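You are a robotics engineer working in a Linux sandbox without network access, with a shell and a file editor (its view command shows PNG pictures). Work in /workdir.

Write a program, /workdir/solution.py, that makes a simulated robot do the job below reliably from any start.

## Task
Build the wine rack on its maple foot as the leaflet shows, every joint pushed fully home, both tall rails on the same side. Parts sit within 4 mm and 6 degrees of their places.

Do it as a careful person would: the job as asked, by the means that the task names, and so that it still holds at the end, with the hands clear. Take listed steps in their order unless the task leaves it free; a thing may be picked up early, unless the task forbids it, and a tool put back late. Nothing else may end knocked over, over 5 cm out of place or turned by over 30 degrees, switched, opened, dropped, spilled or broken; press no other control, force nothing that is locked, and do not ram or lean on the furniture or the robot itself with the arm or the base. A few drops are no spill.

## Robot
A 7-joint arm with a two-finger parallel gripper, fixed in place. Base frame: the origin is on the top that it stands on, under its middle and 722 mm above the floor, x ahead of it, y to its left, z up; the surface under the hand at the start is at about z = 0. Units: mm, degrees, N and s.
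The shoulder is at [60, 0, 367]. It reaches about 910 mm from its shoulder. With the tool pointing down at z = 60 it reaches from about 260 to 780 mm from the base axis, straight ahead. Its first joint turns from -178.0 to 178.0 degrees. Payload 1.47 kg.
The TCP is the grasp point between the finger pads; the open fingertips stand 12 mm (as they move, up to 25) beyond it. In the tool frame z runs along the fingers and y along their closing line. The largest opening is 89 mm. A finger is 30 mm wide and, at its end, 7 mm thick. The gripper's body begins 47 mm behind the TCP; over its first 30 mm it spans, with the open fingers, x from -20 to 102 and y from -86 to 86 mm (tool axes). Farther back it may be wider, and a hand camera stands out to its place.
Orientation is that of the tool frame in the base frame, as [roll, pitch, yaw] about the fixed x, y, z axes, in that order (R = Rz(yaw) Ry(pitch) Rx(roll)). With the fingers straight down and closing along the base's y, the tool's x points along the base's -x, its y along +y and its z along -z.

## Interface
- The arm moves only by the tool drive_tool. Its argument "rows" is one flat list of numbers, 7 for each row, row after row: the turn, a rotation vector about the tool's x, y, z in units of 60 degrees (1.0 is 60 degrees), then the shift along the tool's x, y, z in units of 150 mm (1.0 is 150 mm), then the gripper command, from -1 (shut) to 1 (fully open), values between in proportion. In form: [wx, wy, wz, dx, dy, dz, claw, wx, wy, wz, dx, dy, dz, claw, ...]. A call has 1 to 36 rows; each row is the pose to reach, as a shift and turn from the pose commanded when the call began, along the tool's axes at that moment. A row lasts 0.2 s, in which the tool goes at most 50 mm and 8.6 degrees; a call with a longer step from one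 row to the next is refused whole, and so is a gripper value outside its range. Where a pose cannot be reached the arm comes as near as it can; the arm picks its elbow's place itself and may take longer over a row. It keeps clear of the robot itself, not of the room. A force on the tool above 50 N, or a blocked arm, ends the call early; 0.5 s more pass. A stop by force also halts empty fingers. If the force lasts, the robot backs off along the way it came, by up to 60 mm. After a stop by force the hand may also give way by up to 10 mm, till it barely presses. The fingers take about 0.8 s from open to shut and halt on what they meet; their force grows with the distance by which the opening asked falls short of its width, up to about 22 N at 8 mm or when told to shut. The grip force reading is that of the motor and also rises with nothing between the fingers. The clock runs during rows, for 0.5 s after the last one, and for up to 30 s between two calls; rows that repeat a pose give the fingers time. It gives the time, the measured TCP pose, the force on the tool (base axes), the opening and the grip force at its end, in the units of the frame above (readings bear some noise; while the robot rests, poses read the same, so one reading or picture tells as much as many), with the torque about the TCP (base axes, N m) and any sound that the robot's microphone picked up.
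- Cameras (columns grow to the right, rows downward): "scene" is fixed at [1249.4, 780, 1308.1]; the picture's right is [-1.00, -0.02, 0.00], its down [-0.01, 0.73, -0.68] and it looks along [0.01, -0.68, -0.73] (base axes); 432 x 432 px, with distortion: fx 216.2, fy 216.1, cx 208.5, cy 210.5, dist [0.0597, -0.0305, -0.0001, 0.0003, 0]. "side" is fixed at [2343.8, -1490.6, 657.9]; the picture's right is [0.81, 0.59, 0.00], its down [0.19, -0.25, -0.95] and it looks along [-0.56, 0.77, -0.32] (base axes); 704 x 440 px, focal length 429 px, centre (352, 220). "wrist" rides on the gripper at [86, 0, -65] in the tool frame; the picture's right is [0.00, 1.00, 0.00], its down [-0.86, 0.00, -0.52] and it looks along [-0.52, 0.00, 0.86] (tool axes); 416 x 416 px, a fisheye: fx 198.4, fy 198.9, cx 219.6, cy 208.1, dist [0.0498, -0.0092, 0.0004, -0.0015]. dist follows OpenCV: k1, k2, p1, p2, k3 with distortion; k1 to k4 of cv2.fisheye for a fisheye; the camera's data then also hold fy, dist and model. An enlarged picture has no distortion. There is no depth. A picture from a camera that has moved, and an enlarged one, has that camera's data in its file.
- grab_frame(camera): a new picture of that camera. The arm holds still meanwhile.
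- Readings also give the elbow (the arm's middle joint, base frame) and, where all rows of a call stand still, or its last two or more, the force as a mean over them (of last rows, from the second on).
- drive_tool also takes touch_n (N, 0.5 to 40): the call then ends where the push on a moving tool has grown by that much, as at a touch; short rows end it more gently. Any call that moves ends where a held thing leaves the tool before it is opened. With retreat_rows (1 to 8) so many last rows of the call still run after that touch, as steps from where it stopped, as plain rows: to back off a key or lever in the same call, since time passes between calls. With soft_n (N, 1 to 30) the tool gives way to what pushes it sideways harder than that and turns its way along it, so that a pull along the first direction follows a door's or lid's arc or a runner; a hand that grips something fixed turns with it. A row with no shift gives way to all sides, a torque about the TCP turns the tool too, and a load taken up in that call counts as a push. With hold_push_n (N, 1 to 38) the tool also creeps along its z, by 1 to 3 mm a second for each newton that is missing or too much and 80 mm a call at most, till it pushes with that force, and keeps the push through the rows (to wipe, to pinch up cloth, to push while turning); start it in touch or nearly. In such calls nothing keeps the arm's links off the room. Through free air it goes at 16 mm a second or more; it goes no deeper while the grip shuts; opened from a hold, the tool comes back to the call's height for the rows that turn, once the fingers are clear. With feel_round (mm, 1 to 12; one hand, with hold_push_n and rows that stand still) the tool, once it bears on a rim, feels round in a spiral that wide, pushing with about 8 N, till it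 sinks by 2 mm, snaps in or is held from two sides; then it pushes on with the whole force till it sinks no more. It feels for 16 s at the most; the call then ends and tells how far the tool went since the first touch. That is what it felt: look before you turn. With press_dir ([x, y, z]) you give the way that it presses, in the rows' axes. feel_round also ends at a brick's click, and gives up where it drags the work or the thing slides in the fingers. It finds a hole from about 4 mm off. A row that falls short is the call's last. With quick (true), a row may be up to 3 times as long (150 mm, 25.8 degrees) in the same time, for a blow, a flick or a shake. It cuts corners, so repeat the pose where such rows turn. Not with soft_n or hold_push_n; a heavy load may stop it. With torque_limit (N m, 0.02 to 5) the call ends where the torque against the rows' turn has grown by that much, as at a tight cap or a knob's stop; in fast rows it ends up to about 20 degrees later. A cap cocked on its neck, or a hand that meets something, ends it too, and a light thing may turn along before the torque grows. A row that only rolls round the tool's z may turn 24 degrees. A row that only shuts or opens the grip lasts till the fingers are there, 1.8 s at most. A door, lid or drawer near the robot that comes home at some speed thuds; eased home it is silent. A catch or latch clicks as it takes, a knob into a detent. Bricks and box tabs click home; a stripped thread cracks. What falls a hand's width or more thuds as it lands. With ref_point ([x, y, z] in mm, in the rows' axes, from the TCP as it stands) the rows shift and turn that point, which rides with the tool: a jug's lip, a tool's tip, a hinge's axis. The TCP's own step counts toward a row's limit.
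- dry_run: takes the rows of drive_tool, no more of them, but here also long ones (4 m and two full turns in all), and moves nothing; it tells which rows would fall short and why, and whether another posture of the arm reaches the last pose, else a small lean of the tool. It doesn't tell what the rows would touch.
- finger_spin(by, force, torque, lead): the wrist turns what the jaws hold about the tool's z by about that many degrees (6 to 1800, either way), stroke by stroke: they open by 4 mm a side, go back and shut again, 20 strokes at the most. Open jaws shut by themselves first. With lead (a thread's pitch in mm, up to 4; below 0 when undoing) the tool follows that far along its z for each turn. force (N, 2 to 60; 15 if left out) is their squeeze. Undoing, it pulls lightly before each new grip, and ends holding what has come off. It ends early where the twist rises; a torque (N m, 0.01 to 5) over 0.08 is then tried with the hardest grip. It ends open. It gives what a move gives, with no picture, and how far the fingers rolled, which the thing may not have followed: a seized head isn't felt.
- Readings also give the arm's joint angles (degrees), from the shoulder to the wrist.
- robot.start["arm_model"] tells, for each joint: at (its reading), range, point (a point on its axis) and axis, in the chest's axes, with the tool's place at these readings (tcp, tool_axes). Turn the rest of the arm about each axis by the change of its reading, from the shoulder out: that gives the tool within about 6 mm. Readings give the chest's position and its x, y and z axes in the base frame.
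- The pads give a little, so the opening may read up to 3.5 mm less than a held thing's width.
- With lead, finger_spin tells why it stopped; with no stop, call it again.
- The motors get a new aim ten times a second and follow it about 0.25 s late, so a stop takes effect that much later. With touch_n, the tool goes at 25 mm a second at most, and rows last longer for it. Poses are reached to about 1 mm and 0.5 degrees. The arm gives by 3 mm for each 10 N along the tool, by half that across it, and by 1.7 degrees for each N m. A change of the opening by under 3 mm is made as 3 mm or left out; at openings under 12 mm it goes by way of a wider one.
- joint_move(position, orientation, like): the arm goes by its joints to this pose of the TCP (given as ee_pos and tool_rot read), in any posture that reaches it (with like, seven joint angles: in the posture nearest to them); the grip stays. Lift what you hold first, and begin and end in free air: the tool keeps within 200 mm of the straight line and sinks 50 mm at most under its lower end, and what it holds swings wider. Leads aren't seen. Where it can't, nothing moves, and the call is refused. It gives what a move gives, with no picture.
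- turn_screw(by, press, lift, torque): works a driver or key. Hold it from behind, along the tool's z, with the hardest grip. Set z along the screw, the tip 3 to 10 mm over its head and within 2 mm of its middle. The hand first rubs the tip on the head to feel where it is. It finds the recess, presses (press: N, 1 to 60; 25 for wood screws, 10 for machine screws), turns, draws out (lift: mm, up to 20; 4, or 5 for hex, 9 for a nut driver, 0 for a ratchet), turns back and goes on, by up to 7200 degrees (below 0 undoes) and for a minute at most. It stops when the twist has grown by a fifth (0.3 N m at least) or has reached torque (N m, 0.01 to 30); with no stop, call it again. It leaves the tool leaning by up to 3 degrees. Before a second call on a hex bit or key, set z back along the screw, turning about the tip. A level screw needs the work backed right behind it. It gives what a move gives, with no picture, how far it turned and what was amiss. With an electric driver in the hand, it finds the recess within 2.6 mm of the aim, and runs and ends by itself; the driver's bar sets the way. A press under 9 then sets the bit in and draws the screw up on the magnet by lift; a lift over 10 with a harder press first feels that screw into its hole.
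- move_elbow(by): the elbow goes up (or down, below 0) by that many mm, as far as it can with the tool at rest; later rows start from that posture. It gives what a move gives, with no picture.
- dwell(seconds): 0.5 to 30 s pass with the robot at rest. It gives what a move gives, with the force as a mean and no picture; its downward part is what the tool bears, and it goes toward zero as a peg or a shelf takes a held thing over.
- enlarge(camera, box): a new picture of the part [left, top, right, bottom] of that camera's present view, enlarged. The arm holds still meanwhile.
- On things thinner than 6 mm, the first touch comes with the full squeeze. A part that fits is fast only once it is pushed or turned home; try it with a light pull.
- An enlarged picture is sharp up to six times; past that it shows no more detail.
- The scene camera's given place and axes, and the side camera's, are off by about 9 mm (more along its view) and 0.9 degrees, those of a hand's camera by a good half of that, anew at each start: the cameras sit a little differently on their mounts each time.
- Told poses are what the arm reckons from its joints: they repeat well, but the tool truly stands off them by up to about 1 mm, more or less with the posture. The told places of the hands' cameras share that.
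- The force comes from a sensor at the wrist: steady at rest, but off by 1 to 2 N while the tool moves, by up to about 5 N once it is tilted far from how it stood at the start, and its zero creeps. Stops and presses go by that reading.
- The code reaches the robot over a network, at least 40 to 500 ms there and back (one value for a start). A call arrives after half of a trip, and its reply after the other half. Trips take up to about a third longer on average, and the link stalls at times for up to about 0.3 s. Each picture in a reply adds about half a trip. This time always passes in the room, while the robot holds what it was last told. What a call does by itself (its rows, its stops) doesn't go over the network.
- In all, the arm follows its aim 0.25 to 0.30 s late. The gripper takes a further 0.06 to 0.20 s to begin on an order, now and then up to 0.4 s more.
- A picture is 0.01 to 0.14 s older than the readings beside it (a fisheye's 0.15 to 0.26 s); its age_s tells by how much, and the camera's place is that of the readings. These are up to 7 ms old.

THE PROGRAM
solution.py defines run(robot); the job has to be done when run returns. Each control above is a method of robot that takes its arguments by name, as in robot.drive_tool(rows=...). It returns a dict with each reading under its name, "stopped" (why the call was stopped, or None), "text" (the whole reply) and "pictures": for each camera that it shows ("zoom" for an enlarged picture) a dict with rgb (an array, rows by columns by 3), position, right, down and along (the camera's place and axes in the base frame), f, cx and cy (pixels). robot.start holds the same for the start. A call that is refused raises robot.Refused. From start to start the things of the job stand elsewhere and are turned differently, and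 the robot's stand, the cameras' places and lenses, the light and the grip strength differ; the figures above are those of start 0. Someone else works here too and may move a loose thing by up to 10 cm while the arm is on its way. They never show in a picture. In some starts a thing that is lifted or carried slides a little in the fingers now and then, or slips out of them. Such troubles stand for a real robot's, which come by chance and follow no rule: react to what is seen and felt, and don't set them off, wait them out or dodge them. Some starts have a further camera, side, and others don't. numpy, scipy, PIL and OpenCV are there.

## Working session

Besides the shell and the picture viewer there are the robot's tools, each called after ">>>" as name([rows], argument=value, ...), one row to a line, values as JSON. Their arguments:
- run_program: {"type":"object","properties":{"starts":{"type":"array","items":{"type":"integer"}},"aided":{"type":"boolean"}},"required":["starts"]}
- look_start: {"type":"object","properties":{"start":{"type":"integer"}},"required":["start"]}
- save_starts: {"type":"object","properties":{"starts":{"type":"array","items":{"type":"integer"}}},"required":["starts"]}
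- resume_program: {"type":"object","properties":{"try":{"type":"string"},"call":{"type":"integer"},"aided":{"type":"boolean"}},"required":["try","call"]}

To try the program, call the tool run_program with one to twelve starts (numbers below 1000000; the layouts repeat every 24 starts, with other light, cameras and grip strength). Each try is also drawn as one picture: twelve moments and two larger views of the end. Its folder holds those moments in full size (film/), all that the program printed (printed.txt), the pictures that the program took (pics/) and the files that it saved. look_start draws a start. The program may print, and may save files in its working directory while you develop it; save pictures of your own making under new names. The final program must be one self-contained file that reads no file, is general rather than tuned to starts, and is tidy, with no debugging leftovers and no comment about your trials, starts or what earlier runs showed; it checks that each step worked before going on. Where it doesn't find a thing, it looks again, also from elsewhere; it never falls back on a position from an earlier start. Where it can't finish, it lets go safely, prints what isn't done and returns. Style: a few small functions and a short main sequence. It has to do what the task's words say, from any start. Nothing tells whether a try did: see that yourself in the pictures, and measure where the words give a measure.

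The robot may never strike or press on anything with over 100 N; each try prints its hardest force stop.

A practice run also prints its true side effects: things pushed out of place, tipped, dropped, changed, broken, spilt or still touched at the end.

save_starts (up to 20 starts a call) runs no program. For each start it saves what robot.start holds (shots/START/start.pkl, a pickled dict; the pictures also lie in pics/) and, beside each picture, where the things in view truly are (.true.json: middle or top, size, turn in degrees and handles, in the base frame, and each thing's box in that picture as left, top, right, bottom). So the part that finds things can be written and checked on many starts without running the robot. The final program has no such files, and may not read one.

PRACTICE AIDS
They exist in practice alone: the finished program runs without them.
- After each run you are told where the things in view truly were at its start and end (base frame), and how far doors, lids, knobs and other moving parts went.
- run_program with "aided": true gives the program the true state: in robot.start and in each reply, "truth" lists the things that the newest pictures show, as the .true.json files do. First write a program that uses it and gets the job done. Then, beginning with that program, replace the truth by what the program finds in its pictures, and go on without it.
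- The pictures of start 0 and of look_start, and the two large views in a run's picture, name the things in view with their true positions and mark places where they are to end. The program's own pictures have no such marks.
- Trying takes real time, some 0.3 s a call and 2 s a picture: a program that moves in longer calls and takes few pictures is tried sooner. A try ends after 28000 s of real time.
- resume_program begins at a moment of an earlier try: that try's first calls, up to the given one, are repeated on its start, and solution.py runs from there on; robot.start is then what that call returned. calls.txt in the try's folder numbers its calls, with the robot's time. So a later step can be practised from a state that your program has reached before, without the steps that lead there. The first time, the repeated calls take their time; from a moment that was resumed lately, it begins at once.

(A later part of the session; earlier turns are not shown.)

```bash
cd /workdir; cat > /tmp/lst2.py <<'E'
import json,sys,pickle,glob,numpy as np
for s in range(24):
    d=pickle.load(open(f'shots/{s}/start.pkl','rb'))
    seen={}
    for f in glob.glob(f'shots/{s}/pics/*.true.json'):
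        for t in json.load(open(f))['things']:
            seen[(t['name'],tuple(t['centre']))]=t
    T=list(seen.values())
    posts=[t for t in T if 'post' in t['name']]
    foot=[t for t in T if 'foot' in t['name']]
    yaw=posts[0]['yaw']
    a=np.radians(yaw-90)
    R=np.array([[np.cos(a),-np.sin(a)],[np.sin(a),np.cos(a)]])
    pm=np.mean([t['centre'][:2] for t in posts],0)
    o=pm-R@np.array([0,368])
    print('== start',s,d['ee_pos'],d['joint angles'],list(d['pictures']),'board',o.round(),yaw,len(posts))
    for t in sorted(T,key=lambda t:t['name']):
        p=R.T@(np.array(t['centre'][:2])-o)
        if 'post' in t['name'] and t['tilt']==0: continue
        if 'board' in t['name']: continue
        print('    %-8s %s z%g yaw %g tilt %g'%(t['name'].split()[-1] if 'rail' not in t['name'] else t['name'].split()[0],p.round(),t['centre'][2],(t['yaw']-yaw+90+180)%360-180,t['tilt']),end=';')
    print()
E
python3 /tmp/lst2.py | sed 's/  */ /g'
```

```text
== start 0 [63.6, -386.2, 349.1] [-140.8, -24.7, 44.9, 129.9, 18.4, 69.2, 74.7] ['scene', 'wrist', 'side'] board [ 375. -390.] 90.0 4
 low [ 0. -251.] z35 yaw -180 tilt 0; low [ 0. -363.] z35 yaw -180 tilt 0; foot [-30. 0.] z25 yaw 90 tilt 0; runner [-29. 187.] z25 yaw -91 tilt 0; runner [ 0. 247.] z25 yaw 90 tilt 0; finial [-126. 327.] z27 yaw 15 tilt 0; finial [151. 232.] z27 yaw -174 tilt 0; finial [-219. 274.] z12 yaw 25 tilt 90; tall [ 0. -195.] z45 yaw -180 tilt 0; tall [ 0. -307.] z45 yaw -180 tilt 0; leaflet [-337. -25.] z133 yaw 107 tilt 0;
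== start 1 [458.5, -63.0, 299.2] [-97.1, -53.1, 70.8, 129.1, 50.1, 80.0, 130.9] ['scene', 'wrist', 'side'] board [541. -11.] 135.0 4
 low [ 28. -275.] z35 yaw -180 tilt 0; low [ 1. -363.] z35 yaw -180 tilt 0; foot [-30. -0.] z25 yaw 90 tilt 0; runner [153. 87.] z25 yaw 172 tilt 0; runner [-47. 202.] z25 yaw 80 tilt 0; finial [139. 282.] z27 yaw 76 tilt 0; finial [-92. 323.] z27 yaw 11 tilt 0; finial [-35. 305.] z27 yaw 90 tilt 0; finial [-107. 270.] z27 yaw 8 tilt 0; tall [ 1. -195.] z45 yaw -180 tilt 0; tall [ -0. -307.] z45 yaw -180 tilt 0;
== start 2 [406.3, -230.2, 310.5] [-47.8, -9.4, 13.5, 129.6, 2.6, 59.5, 144.5] ['scene', 'wrist', 'side'] board [ 375. -390.] 90.0 4
 low [ 0. -251.] z35 yaw -180 tilt 0; low [ 0. -363.] z35 yaw -180 tilt 0; foot [-30. 0.] z25 yaw 90 tilt 0; runner [ 0. 190.] z25 yaw 90 tilt 0; runner [ 0. 247.] z25 yaw 90 tilt 0; finial [147. 380.] z27 yaw -174 tilt 0; finial [-136. 211.] z27 yaw 2 tilt 0; finial [ 11. 319.] z27 yaw 140 tilt 0; finial [-94. 412.] z15 yaw -147 tilt 0; tall [ 0. -195.] z45 yaw -180 tilt 0; tall [ 0. -307.] z45 yaw -180 tilt 0;
== start 3 [451.5, 100.4, 331.8] [93.0, -38.1, -65.5, 127.1, -35.7, 74.3, -136.0] ['scene', 'wrist', 'side'] board [541. -11.] 135.0 4
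 low [ -0. -251.] z35 yaw -180 tilt 0; low [ 1. -363.] z35 yaw -180 tilt 0; foot [-30. -0.] z25 yaw 90 tilt 0; runner [145. 78.] z25 yaw 170 tilt 0; runner [ -0. 247.] z25 yaw 90 tilt 0; finial [ 91. 185.] z27 yaw 93 tilt 0; finial [152. 385.] z27 yaw 115 tilt 0; finial [-147. 237.] z27 yaw 133 tilt 0; finial [-82. 316.] z27 yaw -53 tilt 0; tall [ 1. -195.] z45 yaw -180 tilt 0; tall [ -0. -307.] z45 yaw -180 tilt 0;
== start 4 [461.3, 36.8, 291.1] [84.4, -36.2, -70.1, 131.8, -37.1, 67.1, -145.1] ['scene', 'wrist', 'side'] board [ 375. -390.] 90.0 4
 low [ 0. -251.] z35 yaw -180 tilt 0; low [ 0. -363.] z35 yaw -180 tilt 0; runner [ 0. 190.] z25 yaw 90 tilt 0; runner [ 0. 247.] z25 yaw 90 tilt 0; finial [121. 38.] z27 yaw -47 tilt 0; finial [172. 379.] z15 yaw 22 tilt 0; finial [143. 219.] z27 yaw -25 tilt 0; finial [-155. 248.] z27 yaw 41 tilt 0; tall [ 0. -195.] z45 yaw -180 tilt 0; tall [ 0. -307.] z45 yaw -180 tilt 0;
== start 5 [448.6, 290.2, 342.3] [30.0, 2.3, 6.9, 111.7, -0.3, 66.0, -143.0] ['scene', 'wrist', 'side'] board [470. 60.] 135.0 4
 low [ 0. -251.] z35 yaw -180 tilt 0; low [ -0. -364.] z35 yaw -180 tilt 0; foot [-30. -0.] z25 yaw 90 tilt 0; runner [ 0. 190.] z25 yaw 90 tilt 0; runner [ 0. 247.] z25 yaw 90 tilt 0; finial [142. 93.] z27 yaw 135 tilt 0; finial [150. 373.] z27 yaw -113 tilt 0; finial [128. 147.] z27 yaw -60 tilt 0; finial [159. 232.] z27 yaw 41 tilt 0; tall [ -0. -195.] z45 yaw -180 tilt 0; tall [ -0. -307.] z45 yaw -180 tilt 0;
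== start 6 [367.2, 171.8, 303.0] [95.8, -42.6, -57.1, 139.7, -36.9, 71.2, -119.3] ['scene', 'wrist', 'side'] board [541. -11.] 135.0 4
 low [ -0. -251.] z35 yaw -180 tilt 0; low [ 1. -363.] z35 yaw -180 tilt 0; foot [-30. -0.] z25 yaw 90 tilt 0; runner [ -0. 191.] z25 yaw 90 tilt 0; runner [ -0. 247.] z25 yaw 90 tilt 0; finial [141. 285.] z27 yaw -22 tilt 0; finial [111. 26.] z27 yaw 103 tilt 0; finial [-109. 308.] z27 yaw -179 tilt 0; finial [112. 140.] z27 yaw -158 tilt 0; tall [ 1. -195.] z45 yaw -180 tilt 0; tall [ -0. -307.] z45 yaw -180 tilt 0;
== start 7 [302.5, 325.9, 302.8] [71.4, -11.0, -17.3, 132.4, -3.8, 58.2, -123.5] ['scene', 'wrist', 'side'] board [541. -11.] 135.0 4
 low [ -0. -251.] z35 yaw -180 tilt 0; low [ 1. -363.] z35 yaw -180 tilt 0; runner [ 1. 190.] z25 yaw 90 tilt 0; runner [ -0. 247.] z25 yaw 90 tilt 0; finial [116. 116.] z27 yaw -167 tilt 0; finial [-174. 159.] z15 yaw 89 tilt 0; finial [104. 324.] z27 yaw 139 tilt 0; finial [-153. 251.] z27 yaw 151 tilt 0; tall [ 1. -195.] z45 yaw -180 tilt 0; tall [ -0. -307.] z45 yaw -180 tilt 0;
== start 8 [91.1, -501.7, 351.2] [-17.6, 18.7, -77.3, 105.9, 19.6, 70.9, 79.3] ['scene', 'wrist', 'side'] board [ 375. -390.] 90.0 4
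 low [ -3. -280.] z35 yaw 0 tilt 0; low [ 0. -363.] z35 yaw -180 tilt 0; foot [-30. 0.] z25 yaw 90 tilt 0; runner [ 0. 190.] z25 yaw 90 tilt 0; runner [ 71. 295.] z25 yaw -85 tilt 0; finial [-114. 293.] z27 yaw 147 tilt 0; finial [140. 131.] z27 yaw -152 tilt 0; finial [-172. 291.] z15 yaw 104 tilt 0; tall [ 0. -195.] z45 yaw -180 tilt 0; tall [ 0. -307.] z45 yaw -180 tilt 0; leaflet [-358. -85.] z133 yaw 90 tilt 0;
== start 9 [106.3, -513.4, 328.8] [-19.0, 27.9, -77.9, 104.7, 28.9, 71.4, 74.7] ['scene', 'wrist', 'side'] board [ 375. -390.] 90.0 4
 low [ 0. -251.] z35 yaw -180 tilt 0; low [ 0. -363.] z35 yaw -180 tilt 0; foot [-30. 0.] z25 yaw 90 tilt 0; runner [ 0. 190.] z25 yaw 90 tilt 0; runner [-23. 235.] z25 yaw 90 tilt 0; finial [130. 144.] z27 yaw 166 tilt 0; finial [-154. 288.] z27 yaw 53 tilt 0; finial [123. 231.] z27 yaw -89 tilt 0; finial [-168. 410.] z15 yaw 100 tilt 0; tall [ 0. -195.] z45 yaw -180 tilt 0; tall [ 0. -307.] z45 yaw -180 tilt 0; leaflet [-285. -63.] z133 yaw 91 tilt 0;
== start 10 [487.6, -218.3, 285.6] [-31.2, 4.4, 4.2, 118.9, -0.4, 56.6, 153.4] ['scene', 'wrist', 'side'] board [ 375. -390.] 90.0 4
 low [ 0. -251.] z35 yaw -180 tilt 0; low [ 0. -363.] z35 yaw -180 tilt 0; foot [-30. 0.] z25 yaw 90 tilt 0; runner [-74. 187.] z25 yaw 96 tilt 0; runner [ 0. 247.] z25 yaw 90 tilt 0; finial [156. 282.] z27 yaw -36 tilt 0; finial [142. 161.] z27 yaw -102 tilt 0; finial [177. 68.] z12 yaw -75 tilt 90; finial [111. 315.] z27 yaw 100 tilt 0; tall [ 0. -195.] z45 yaw -180 tilt 0; tall [ 0. -307.] z45 yaw -180 tilt 0;
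== start 11 [451.8, 284.2, 340.3] [28.8, 2.3, 7.3, 112.0, -0.3, 65.7, -143.8] ['scene', 'wrist', 'side'] board [541. -11.] 135.0 4
 low [ -0. -251.] z35 yaw -180 tilt 0; low [ 1. -363.] z35 yaw -180 tilt 0; runner [ -0. 191.] z25 yaw 90 tilt 0; runner [ -0. 247.] z25 yaw 90 tilt 0; finial [115. 89.] z27 yaw 90 tilt 0; finial [153. 343.] z27 yaw 33 tilt 0; finial [155. 163.] z27 yaw -8 tilt 0; finial [-158. 290.] z27 yaw 55 tilt 0; tall [ 1. -195.] z45 yaw -180 tilt 0; tall [ -0. -307.] z45 yaw -180 tilt 0;
== start 12 [401.0, -277.9, 301.9] [-42.9, -4.0, 3.7, 125.8, 0.3, 58.3, 140.7] ['scene', 'wrist', 'side'] board [ 375. -340.] 90.0 4
 low [ 0. -251.] z35 yaw -180 tilt 0; low [ 0. -363.] z35 yaw -180 tilt 0; foot [-30. 0.] z25 yaw 90 tilt 0; runner [ 0. 190.] z25 yaw 90 tilt 0; runner [ 0. 247.] z25 yaw 90 tilt 0; finial [-139. 229.] z27 yaw -15 tilt 0; finial [-159. 289.] z27 yaw -80 tilt 0; finial [-58. 323.] z27 yaw -134 tilt 0; finial [-115. 293.] z27 yaw -175 tilt 0; tall [ 0. -195.] z45 yaw -180 tilt 0; tall [ 0. -307.] z45 yaw -180 tilt 0;
== start 13 [465.2, -11.3, 298.5] [-95.5, 48.0, 108.7, 129.3, -46.5, 76.2, -144.3] ['scene', 'wrist', 'side'] board [ 375. -390.] 90.0 4
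 low [ 0. -251.] z35 yaw -180 tilt 0; low [ 14. -377.] z37 yaw -9 tilt 1; runner [ 0. 190.] z25 yaw 90 tilt 0; runner [ 0. 247.] z25 yaw 90 tilt 0; finial [-80. 290.] z27 yaw 92 tilt 0; finial [ 8. 325.] z27 yaw -59 tilt 0; finial [-190. 410.] z12 yaw -91 tilt 90; finial [117. 138.] z27 yaw 5 tilt 0; tall [ 0. -195.] z45 yaw -180 tilt 0; tall [ 0. -307.] z45 yaw -180 tilt 0;
== start 14 [263.0, -380.7, 291.6] [-113.8, -7.7, 50.5, 128.4, 7.1, 56.8, 112.5] ['scene', 'wrist', 'side'] board [ 375. -390.] 90.0 4
 low [ 0. -251.] z35 yaw -180 tilt 0; low [ 0. -363.] z35 yaw -180 tilt 0; foot [-30. 0.] z25 yaw 90 tilt 0; runner [ 0. 190.] z25 yaw 90 tilt 0; runner [ 0. 247.] z25 yaw 90 tilt 0; finial [174. 152.] z15 yaw -154 tilt 0; finial [174. 38.] z15 yaw -15 tilt 0; finial [133. 106.] z27 yaw -108 tilt 0; finial [-174. 156.] z15 yaw -66 tilt 0; tall [ 0. -195.] z45 yaw -180 tilt 0; tall [ 0. -307.] z45 yaw -180 tilt 0;
== start 15 [352.8, 300.1, 270.6] [41.8, -5.6, 3.9, 133.0, 0.4, 52.6, -134.6] ['scene', 'wrist', 'side'] board [541. -11.] 135.0 4
 low [ -0. -251.] z35 yaw -180 tilt 0; low [ 1. -363.] z35 yaw -180 tilt 0; foot [-30. -0.] z25 yaw 90 tilt 0; runner [ 1. 190.] z25 yaw 90 tilt 0; runner [ -0. 247.] z25 yaw 90 tilt 0; finial [-153. 333.] z27 yaw 21 tilt 0; finial [111. 40.] z27 yaw -107 tilt 0; finial [141. 190.] z27 yaw 105 tilt 0; finial [-39. 293.] z27 yaw 148 tilt 0; tall [ 1. -195.] z45 yaw -180 tilt 0; tall [ -0. -307.] z45 yaw -180 tilt 0;
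== start 16 [56.9, -508.9, 326.2] [-33.8, 14.7, -61.8, 107.7, 14.1, 65.9, 79.4] ['scene', 'wrist', 'side'] board [ 375. -390.] 90.0 4
 low [ 0. -251.] z35 yaw -180 tilt 0; low [ 0. -363.] z35 yaw -180 tilt 0; foot [-30. 0.] z25 yaw 90 tilt 0; runner [ 0. 190.] z25 yaw 90 tilt 0; runner [ 0. 247.] z25 yaw 90 tilt 0; finial [139. 273.] z27 yaw -68 tilt 0; finial [-185. 196.] z12 yaw -106 tilt 90; finial [ 91. 286.] z27 yaw 10 tilt 0; finial [ 48. 314.] z27 yaw -153 tilt 0; tall [ 0. -195.] z45 yaw -180 tilt 0; tall [ 0. -307.] z45 yaw -180 tilt 0; leaflet [-361. 12.] z133 yaw 77 tilt 0;
== start 17 [145.6, -384.8, 297.9] [-118.0, -15.9, 38.4, 134.8, 11.6, 58.4, 93.2] ['scene', 'wrist', 'side'] board [ 375. -390.] 90.0 4
 low [ 0. -251.] z35 yaw -180 tilt 0; low [ 0. -363.] z35 yaw -180 tilt 0; foot [-30. 0.] z25 yaw 90 tilt 0; runner [ 0. 190.] z25 yaw 90 tilt 0; runner [ 0. 247.] z25 yaw 90 tilt 0; finial [138. 185.] z27 yaw 108 tilt 0; finial [127. -15.] z27 yaw 131 tilt 0; finial [ 52. 424.] z12 yaw 169 tilt 90; finial [-138. 275.] z27 yaw 72 tilt 0; tall [ 0. -195.] z45 yaw -180 tilt 0; tall [ 0. -307.] z45 yaw -180 tilt 0; leaflet [-359. -15.] z133 yaw 79 tilt 0;
== start 18 [461.9, 24.6, 282.3] [78.6, -29.3, -68.9, 133.3, -31.2, 62.0, -151.6] ['scene', 'wrist', 'side'] board [ 375. -390.] 90.0 4
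 low [ 0. -251.] z35 yaw -180 tilt 0; low [ 0. -363.] z35 yaw -180 tilt 0; runner [ 0. 190.] z25 yaw 90 tilt 0; runner [ 0. 247.] z25 yaw 90 tilt 0; finial [145. 211.] z27 yaw 78 tilt 0; finial [159. 84.] z27 yaw -160 tilt 0; finial [154. 338.] z27 yaw -168 tilt 0; finial [-187. 289.] z12 yaw -118 tilt 90; tall [ 0. -195.] z45 yaw -180 tilt 0; tall [ 0. -307.] z45 yaw -180 tilt 0;
== start 19 [455.9, -80.2, 302.4] [-100.1, -54.1, 70.4, 128.6, 50.6, 81.2, 128.0] ['scene', 'wrist', 'side'] board [ 375. -340.] 90.0 4
 low [ 0. -251.] z35 yaw -180 tilt 0; low [ 0. -363.] z35 yaw -180 tilt 0; foot [-30. 0.] z25 yaw 90 tilt 0; runner [ 0. 190.] z25 yaw 90 tilt 0; runner [179. 194.] z13 yaw 178 tilt 0; finial [135. 17.] z27 yaw -134 tilt 0; finial [-109. 254.] z27 yaw 87 tilt 0; finial [ 75. 276.] z27 yaw 40 tilt 0; finial [ 84. 226.] z27 yaw -180 tilt 0; tall [ 0. -195.] z45 yaw -180 tilt 0; tall [ 0. -307.] z45 yaw -180 tilt 0;
== start 20 [340.0, -324.0, 319.4] [-98.8, -10.8, 47.3, 126.0, 9.0, 61.8, 123.7] ['scene', 'wrist', 'side'] board [ 375. -390.] 90.0 4
 low [ 0. -251.] z35 yaw -180 tilt 0; low [ 0. -363.] z35 yaw -180 tilt 0; foot [-30. 0.] z25 yaw 90 tilt 0; runner [ 0. 190.] z25 yaw 90 tilt 0; runner [ 55. 308.] z25 yaw -80 tilt 0; finial [159. 242.] z27 yaw 120 tilt 0; finial [-19. 414.] z15 yaw 0 tilt 0; finial [157. 172.] z27 yaw -154 tilt 0; finial [-192. 379.] z12 yaw -64 tilt 90; tall [ 0. -195.] z45 yaw -180 tilt 0; tall [ 0. -307.] z45 yaw -180 tilt 0;
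== start 21 [303.2, -261.0, 326.1] [-101.2, -33.3, 46.9, 137.4, 25.4, 68.8, 110.8] ['scene', 'wrist', 'side'] board [ 375. -390.] 90.0 4
 low [ 0. -251.] z35 yaw -180 tilt 0; low [ 0. -363.] z35 yaw -180 tilt 0; foot [-30. 0.] z25 yaw 90 tilt 0; runner [ 0. 190.] z25 yaw 90 tilt 0; runner [ 0. 247.] z25 yaw 90 tilt 0; finial [-154. 229.] z27 yaw 0 tilt 0; finial [150. 229.] z27 yaw -150 tilt 0; finial [-215. 280.] z12 yaw 165 tilt 90; finial [-31. 293.] z27 yaw -164 tilt 0; tall [ 0. -195.] z45 yaw -180 tilt 0; tall [ 0. -307.] z45 yaw -180 tilt 0;
== start 22 [98.4, -524.8, 303.9] [-53.8, 14.2, -35.0, 106.0, 9.1, 62.6, 87.8] ['scene', 'wrist', 'side'] board [ 375. -390.] 90.0 4
 low [ 0. -251.] z35 yaw -180 tilt 0; low [ 0. -363.] z35 yaw -180 tilt 0; foot [-30. 0.] z25 yaw 90 tilt 0; runner [ 0. 190.] z25 yaw 90 tilt 0; runner [ 0. 247.] z25 yaw 90 tilt 0; finial [-159. 288.] z27 yaw 173 tilt 0; finial [131. 145.] z27 yaw 87 tilt 0; finial [ 46. 308.] z27 yaw -22 tilt 0; tall [ 0. -195.] z45 yaw -180 tilt 0; tall [ 0. -307.] z45 yaw -180 tilt 0; leaflet [-293. -98.] z133 yaw 86 tilt 0;
== start 23 [458.5, -64.8, 310.6] [-97.2, -53.1, 69.4, 127.9, 49.2, 81.5, 131.0] ['scene', 'wrist', 'side'] board [ 375. -340.] 90.0 4
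 low [ 0. -251.] z35 yaw -180 tilt 0; low [ 0. -363.] z35 yaw -180 tilt 0; foot [-30. 0.] z25 yaw 90 tilt 0; runner [ 0. 190.] z25 yaw 90 tilt 0; runner [ 0. 247.] z25 yaw 90 tilt 0; finial [132. 113.] z27 yaw -144 tilt 0; finial [-186. 167.] z12 yaw 81 tilt 90; finial [ 81. 289.] z27 yaw -172 tilt 0; finial [124. 317.] z27 yaw 48 tilt 0; tall [ 0. -195.] z45 yaw -180 tilt 0; tall [ 0. -307.] z45 yaw -180 tilt 0;
```

```bash
mkdir -p /workdir/dev; cd /workdir; cat > dev/base.py <<'E'
import numpy as np, cv2, pickle
from scipy.spatial.transform import Rotation as Rot

def rpy(r): return Rot.from_euler('xyz', r, degrees=True).as_matrix()
def down(yaw): return rpy([180,0,yaw])

class Arm:
    def __init__(s, robot):
        s.r=robot; s.last=robot.start; s.claw=1.0
    def pose(s): return np.array(s.last['ee_pos']), rpy(s.last['tool_rot'])
    def go(s, p, R=None, claw=None, step=45., turn=8., **kw):
        if claw is not None: s.claw=claw
        p=np.array(p,float)
        while True:
            p0,R0=s.pose()
            if R is None: R=R0
            w=Rot.from_matrix(R0.T@R).as_rotvec(degrees=True); d=R0.T@(p-p0)
            n=max(1,int(np.ceil(max(np.linalg.norm(d)/step,np.linalg.norm(w)/turn))))
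            rows=[]
            for i in range(1,min(n,36)+1):
                rows+= list(w*i/n/60)+list(d*i/n/150)+[s.claw]
            s.last=s.r.drive_tool(rows=[float(x) for x in rows],**kw)
            if n<=36 or s.last['stopped']: return s.last
E
cat dev/base.py > solution.py; cat >> solution.py <<'E'
def run(robot):
    a=Arm(robot)
    r=robot.enlarge(camera='scene',box=[335,165,425,255]); print(r['text']); print({k:v for k,v in r['pictures']['zoom'].items() if k!='rgb'}, r['pictures']['zoom']['rgb'].shape)
    r=a.go([200,-400,380]); print(r['text']); print(list(r['pictures']))
    r=a.go([250,-370,330],down(100)); print(r['text'])
    r=a.go([250,-370,300],down(17)); print(r['text'])
    r=robot.grab_frame(camera='wrist'); print(r['text'])
    r=robot.enlarge(camera='wrist',box=[100,100,320,320]); print(r['text']);print({k:v for k,v in r['pictures']['zoom'].items() if k!='rgb'}, r['pictures']['zoom']['rgb'].shape)
E
```

```text
(no output)
```

>>> run_program(starts=[0])

```text
start 0: the program ran to its end; ended at 8 s after 6 calls; force stops 0; side effects: none; picture: runs/004_start0/film.png
truly, at the start (base frame, mm): tall notched rail middle [375.0, -585.0, 45.0], turned 180.0 degrees; low scalloped rail middle [375.0, -641.0, 35.0], turned 180.0 degrees; notched maple runner middle [346.0, -203.0, 25.0], turned -91.0 degrees; tall notched rail middle [375.0, -697.0, 45.0], turned 180.0 degrees; low scalloped rail middle [375.0, -753.0, 35.0], turned 180.0 degrees; notched maple runner middle [375.0, -143.0, 25.0], turned 90.0 degrees; turned walnut post middle [480.0, -22.0, 89.0], turned 90.0 degrees; red finial middle [249.0, -63.0, 27.0], turned 15.0 degrees; turned walnut post middle [410.0, -22.0, 89.0], turned 90.0 degrees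; red finial middle [526.0, -158.0, 27.0], turned -174.0 degrees; turned walnut post middle [340.0, -22.0, 89.0], turned 90.0 degrees; turned walnut post middle [270.0, -22.0, 89.0], turned 90.0 degrees; red finial middle [156.0, -116.0, 12.0], turned 25.0 degrees; wine rack leaflet middle [38.0, -415.0, 133.0], turned 107.0 degrees; maple rack foot middle [345.0, -390.0, 25.0], turned 90.0 degrees
truly, at the end (base frame, mm): tall notched rail middle [375.0, -585.0, 45.0], turned 180.0 degrees; low scalloped rail middle [375.0, -641.0, 35.0], turned 180.0 degrees; notched maple runner middle [346.0, -203.0, 25.0], turned -91.0 degrees; tall notched rail middle [375.0, -697.0, 45.0], turned 180.0 degrees; low scalloped rail middle [375.0, -753.0, 35.0], turned 180.0 degrees; notched maple runner middle [375.0, -143.0, 25.0], turned 90.0 degrees; turned walnut post middle [480.0, -22.0, 89.0], turned 90.0 degrees; red finial middle [249.0, -63.0, 27.0], turned 15.0 degrees; turned walnut post middle [410.0, -22.0, 89.0], turned 90.0 degrees; red finial middle [526.0, -158.0, 27.0], turned -174.0 degrees; turned walnut post middle [340.0, -22.0, 89.0], turned 90.0 degrees; red finial middle [455.0, -85.0, 27.0], turned 143.0 degrees; turned walnut post middle [270.0, -22.0, 89.0], turned 90.0 degrees; red finial middle [156.0, -116.0, 12.0], turned 25.0 degrees; maple rack foot middle [345.0, -390.0, 25.0], turned 90.0 degrees; wine rack leaflet middle [38.0, -415.0, 133.0], turned 107.0 degrees
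4.88 times; it has an f, cx and cy of its own
{'position': array([1249.4,  780. , 1308.1]), 'right': array([-0.9998, -0.0194,  0.    ]), 'down': array([-0.0142,  0.7332, -0.6798]), 'along': array([ 0.0132, -0.6797, -0.7334]), 'f': 1055.9, 'cx': -600.5, 'cy': 218.4, 'age_s': 0.089} (432, 432, 3)
time: 2.2
ee_pos: [200.0, -399.5, 380.1]
tool_rot: [-180.0, -0.2, 179.9]
ft_force: [0.0, 0.0, 0.0]
moment: [0.0, 0.0, 0.02]
grip_width: 88.8
finger_force: 0.1
joint angles: [-138.6, -22.6, 58.7, 118.6, 19.8, 74.6, 92.7]
elbow: [155.1, 23.9, 648.0]
joints allow a turn about the tool's z of: [110.0, -280.0]
chest position: [-0.1, -0.1, 367.0]
chest axes: [[1.0, 0.0, 0.0], [0.0, 1.0, 0.0], [0.0, 0.0, 1.0]]
[]
time: 5.1
ee_pos: [249.9, -370.2, 330.3]
tool_rot: [179.9, 0.1, 100.0]
ft_force: [-0.1, 0.1, -0.1]
moment: [0.0, -0.01, 0.01]
grip_width: 88.8
finger_force: 0.0
joint angles: [-147.8, -42.1, 69.3, 124.6, 40.2, 76.9, 164.5]
elbow: [241.2, 55.8, 597.0]
joints allow a turn about the tool's z of: [20.0, -360.0]
chest position: [-0.1, -0.1, 367.0]
chest axes: [[1.0, 0.0, 0.0], [0.0, 1.0, 0.0], [0.0, 0.0, 1.0]]
time: 7.0
ee_pos: [249.6, -369.9, 317.2]
tool_rot: [-179.9, 0.2, 65.6]
ft_force: [-0.1, 0.0, -0.1]
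moment: [0.01, -0.02, 0.0]
grip_width: 88.8
finger_force: 0.1
joint angles: [-175.2, -95.2, 56.3, 121.1, 75.8, 121.2, 175.6]
elbow: [357.2, -19.1, 370.0]
out of reach, approached as far as the arm can: row 5 (row 5: joint 1, 7 at its end (1 is at the shoulder); short by 1.0 mm and 3.0 degrees)
joints allow a turn about the tool's z of: [0.0, -360.0]
chest position: [-0.1, -0.1, 367.0]
chest axes: [[1.0, 0.0, 0.0], [0.0, 1.0, 0.0], [0.0, 0.0, 1.0]]
taken
1.52 times; it has an f, cx and cy of its own
{'position': array([ 285. , -292.2,  381.5]), 'right': array([ 9.111e-01, -4.123e-01,  2.000e-04]), 'down': array([-0.3535, -0.7808,  0.5153]), 'along': array([-0.2122, -0.4695, -0.857 ]), 'f': 301.3, 'cx': 230.0, 'cy': 203.3, 'age_s': 0.239} (416, 416, 3)
```

```bash
cd /workdir; ls -R runs/004_start0; cat runs/004_start0/calls.txt
```

```text
runs/004_start0:
calls.txt
film
film.png
pics
printed.txt
solution.py

runs/004_start0/film:
00_0s.png
01_0s.png
02_0s.png
03_5s.png
04_5s.png
05_5s.png
06_5s.png
07_5s.png
08_5s.png
09_8s.png
10_8s.png
11_8s.png

runs/004_start0/pics:
000_scene.json
000_scene.png
000_side.json
000_side.png
000_wrist.json
000_wrist.png
001_zoom.json
001_zoom.png
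006_wrist.json
006_wrist.png
007_zoom.json
007_zoom.png
1 0.2 s enlarge
2 2.2 s drive_tool
3 5.1 s drive_tool
4 7.0 s drive_tool
5 7.4 s grab_frame
6 8.0 s enlarge
```

View /workdir/runs/004_start0/film.png

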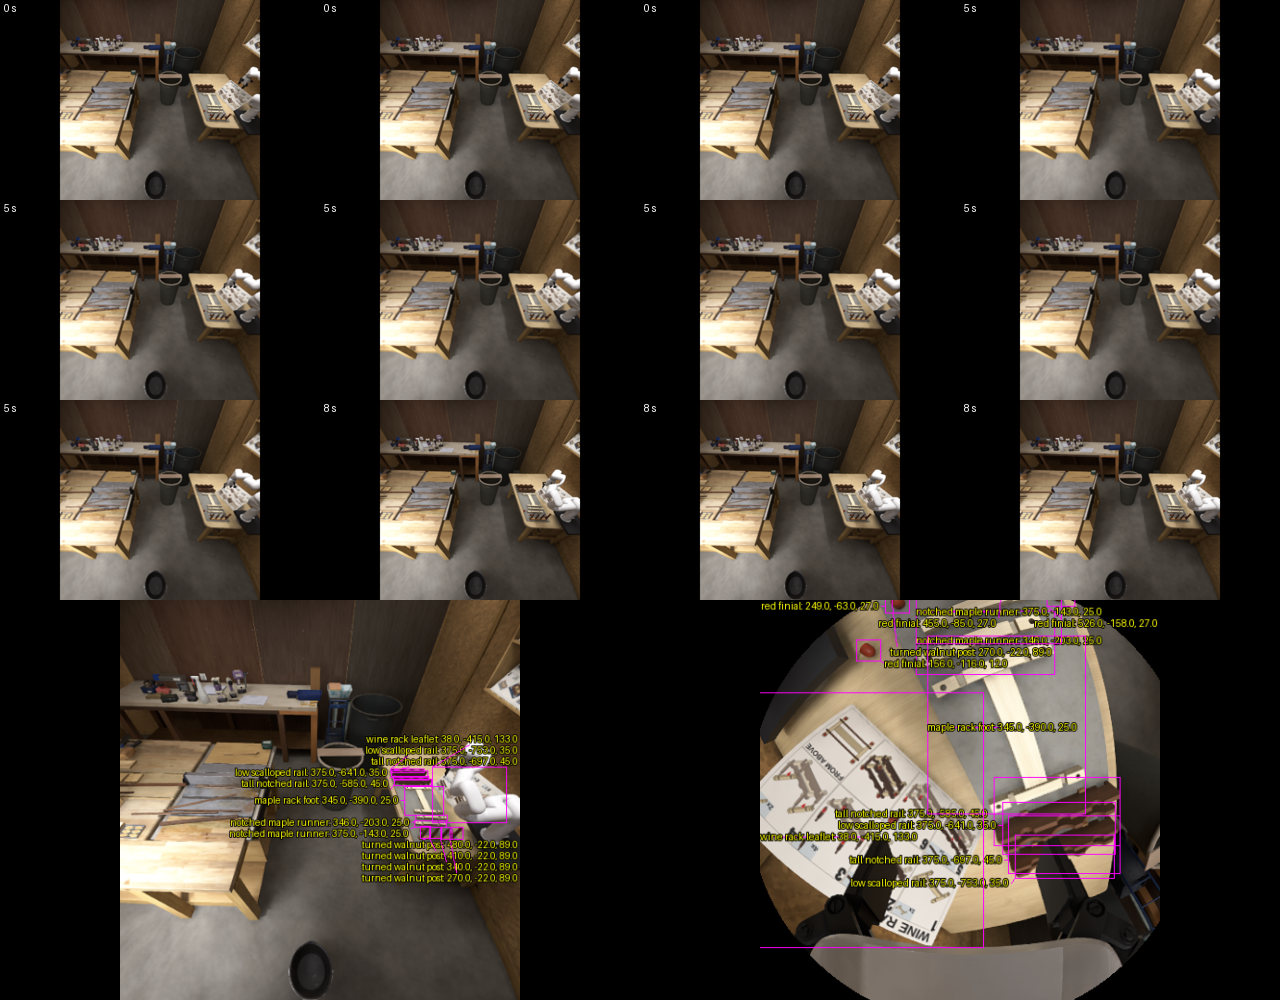

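```bash
cd /workdir; cat dev/base.py > solution.py; cat >> solution.py <<'E'
def run(robot):
    a=Arm(robot)
    r=a.go([250,-380,400])
    r=robot.joint_move(position=[200,-365,300],orientation=[180,0,17],like=[-60,0,0,120,0,60,-80]); print(r['text']); a.last=r
    r=robot.grab_frame(camera='wrist')
    pic=r['pictures']['wrist']
    for box in ([60,40,360,340],):
        r=robot.enlarge(camera='wrist',box=box)
    for y in (80,160,240):
        for x in (60,140,220,300):
            r=robot.enlarge(camera='wrist',box=[x,y,x+90,y+90])
E
```

```text
(no output)
```

>>> run_program(starts=[0])

```text
start 0: the program ran to its end; ended at 13 s after 16 calls; force stops 0; side effects: none; picture: runs/005_start0/film.png
truly, at the start (base frame, mm): tall notched rail middle [375.0, -585.0, 45.0], turned 180.0 degrees; low scalloped rail middle [375.0, -641.0, 35.0], turned 180.0 degrees; notched maple runner middle [346.0, -203.0, 25.0], turned -91.0 degrees; tall notched rail middle [375.0, -697.0, 45.0], turned 180.0 degrees; low scalloped rail middle [375.0, -753.0, 35.0], turned 180.0 degrees; notched maple runner middle [375.0, -143.0, 25.0], turned 90.0 degrees; turned walnut post middle [480.0, -22.0, 89.0], turned 90.0 degrees; red finial middle [249.0, -63.0, 27.0], turned 15.0 degrees; turned walnut post middle [410.0, -22.0, 89.0], turned 90.0 degrees; red finial middle [526.0, -158.0, 27.0], turned -174.0 degrees; turned walnut post middle [340.0, -22.0, 89.0], turned 90.0 degrees; turned walnut post middle [270.0, -22.0, 89.0], turned 90.0 degrees; red finial middle [156.0, -116.0, 12.0], turned 25.0 degrees; wine rack leaflet middle [38.0, -415.0, 133.0], turned 107.0 degrees; maple rack foot middle [345.0, -390.0, 25.0], turned 90.0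 degrees
truly, at the end (base frame, mm): tall notched rail middle [375.0, -585.0, 45.0], turned 180.0 degrees; low scalloped rail middle [375.0, -641.0, 35.0], turned 180.0 degrees; notched maple runner middle [346.0, -203.0, 25.0], turned -91.0 degrees; tall notched rail middle [375.0, -697.0, 45.0], turned 180.0 degrees; low scalloped rail middle [375.0, -753.0, 35.0], turned 180.0 degrees; notched maple runner middle [375.0, -143.0, 25.0], turned 90.0 degrees; turned walnut post middle [480.0, -22.0, 89.0], turned 90.0 degrees; red finial middle [249.0, -63.0, 27.0], turned 15.0 degrees; turned walnut post middle [410.0, -22.0, 89.0], turned 90.0 degrees; red finial middle [526.0, -158.0, 27.0], turned -174.0 degrees; turned walnut post middle [340.0, -22.0, 89.0], turned 90.0 degrees; red finial middle [455.0, -85.0, 27.0], turned 143.0 degrees; turned walnut post middle [270.0, -22.0, 89.0], turned 90.0 degrees; red finial middle [156.0, -116.0, 12.0], turned 25.0 degrees; wine rack leaflet middle [38.0, -415.0, 133.0], turned 107.0 degrees; maple rack foot middle [345.0, -390.0, 25.0], turned 90.0 degrees
time: 5.7
ee_pos: [214.3, -376.3, 388.5]
tool_rot: [-178.4, -3.7, -84.5]
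ft_force: [0.0, 0.2, 0.0]
moment: [-0.02, 0.0, 0.0]
grip_width: 88.8
finger_force: 0.0
joint angles: [-106.9, -21.0, 33.6, 124.9, 13.3, 69.3, 5.5]
elbow: [107.2, 52.8, 656.0]
the forearm leant on something, up to 49 N
chest position: [-0.1, -0.1, 367.0]
chest axes: [[1.0, 0.0, 0.0], [0.0, 1.0, 0.0], [0.0, 0.0, 1.0]]
hardest press of base, trunk or arm so far: 49 N
stops so far: 1
stopped: the arm was blocked (forearm on something outside); the commanded pose is now the measured one
```

```bash
cd /workdir; cat runs/005_start0/calls.txt; ls runs/005_start0/film; python3 - <<'E'
import cv2,numpy as np,glob
fs=sorted(glob.glob('/workdir/runs/005_start0/film/*'))
ims=[cv2.imread(f) for f in fs]
print([i.shape for i in ims])
a=[cv2.resize(i[60:330,250:432],None,fx=2.5,fy=2.5) for i in ims[:8:2]]
cv2.imwrite('/tmp/m.png',np.hstack(a))
ims=[cv2.imread(f'/workdir/shots/{s}/pics/000_side.png') for s in range(6)]
cv2.imwrite('/tmp/m2.png',np.vstack([np.hstack(ims[i*2:i*2+2]) for i in range(3)]))
E
```

```text
1 1.8 s drive_tool
2 5.7 s joint_move
3 6.0 s grab_frame
4 6.5 s enlarge
5 7.0 s enlarge
6 7.6 s enlarge
7 8.1 s enlarge
8 8.6 s enlarge
9 9.2 s enlarge
10 9.8 s enlarge
11 10.3 s enlarge
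12 10.9 s enlarge
13 11.4 s enlarge
14 12.0 s enlarge
15 12.5 s enlarge
16 13.0 s enlarge
00_0s.png
01_0s.png
02_6s.png
03_6s.png
04_6s.png
05_6s.png
06_11s.png
07_11s.png
08_11s.png
09_11s.png
10_13s.png
11_13s.png
[(400, 640, 3), (400, 640, 3), (400, 640, 3), (400, 640, 3), (400, 640, 3), (400, 640, 3), (400, 640, 3), (400, 640, 3), (400, 640, 3), (400, 640, 3), (400, 640, 3), (400, 640, 3)]
```

View /tmp/m.png

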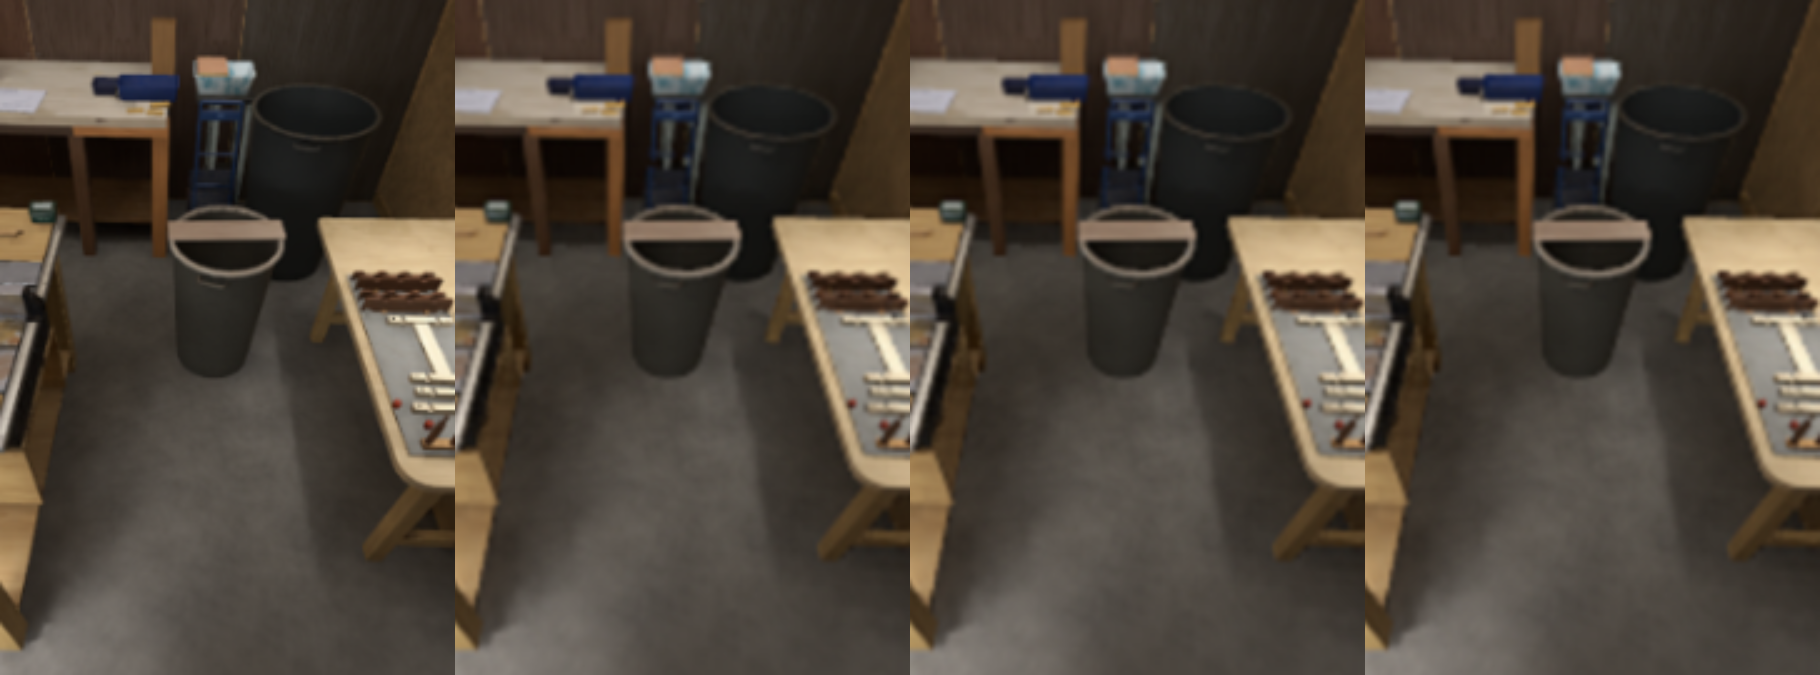

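View /tmp/m2.png

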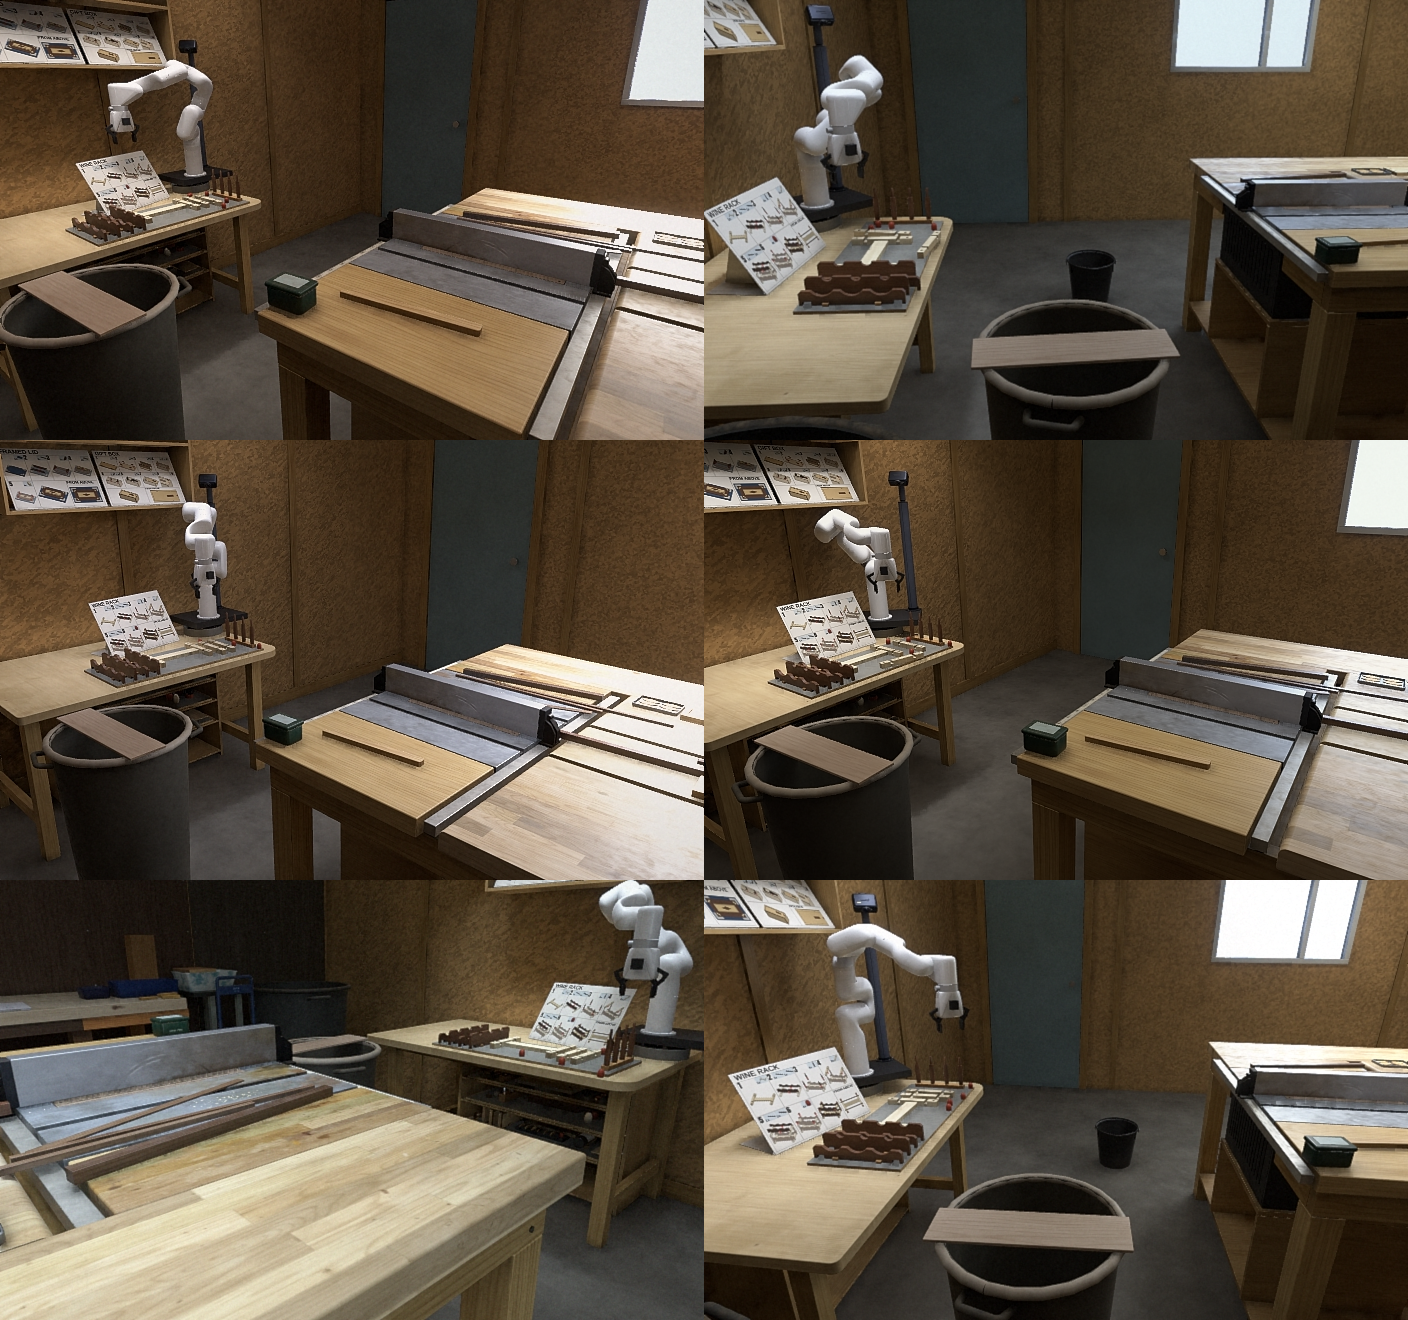

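```bash
cd /workdir; python3 - <<'E'
import cv2,numpy as np,glob
L=[]
for s,c,b in [(0,'side',(0,0,260,260)),(2,'side',(0,0,260,260)),(4,'side',(444,0,704,260)),(0,'scene',(302,20,432,150)),(2,'scene',(302,20,432,150)),(4,'scene',(0,20,130,150))]:
    im=cv2.imread(f'shots/{s}/pics/000_{c}.png')[b[1]:b[3],b[0]:b[2]]
    L.append(cv2.resize(im,(520,520),interpolation=cv2.INTER_CUBIC))
cv2.imwrite('/tmp/m.png',np.vstack([np.hstack(L[:3]),np.hstack(L[3:])]))
E
```

```text
(no output)
```

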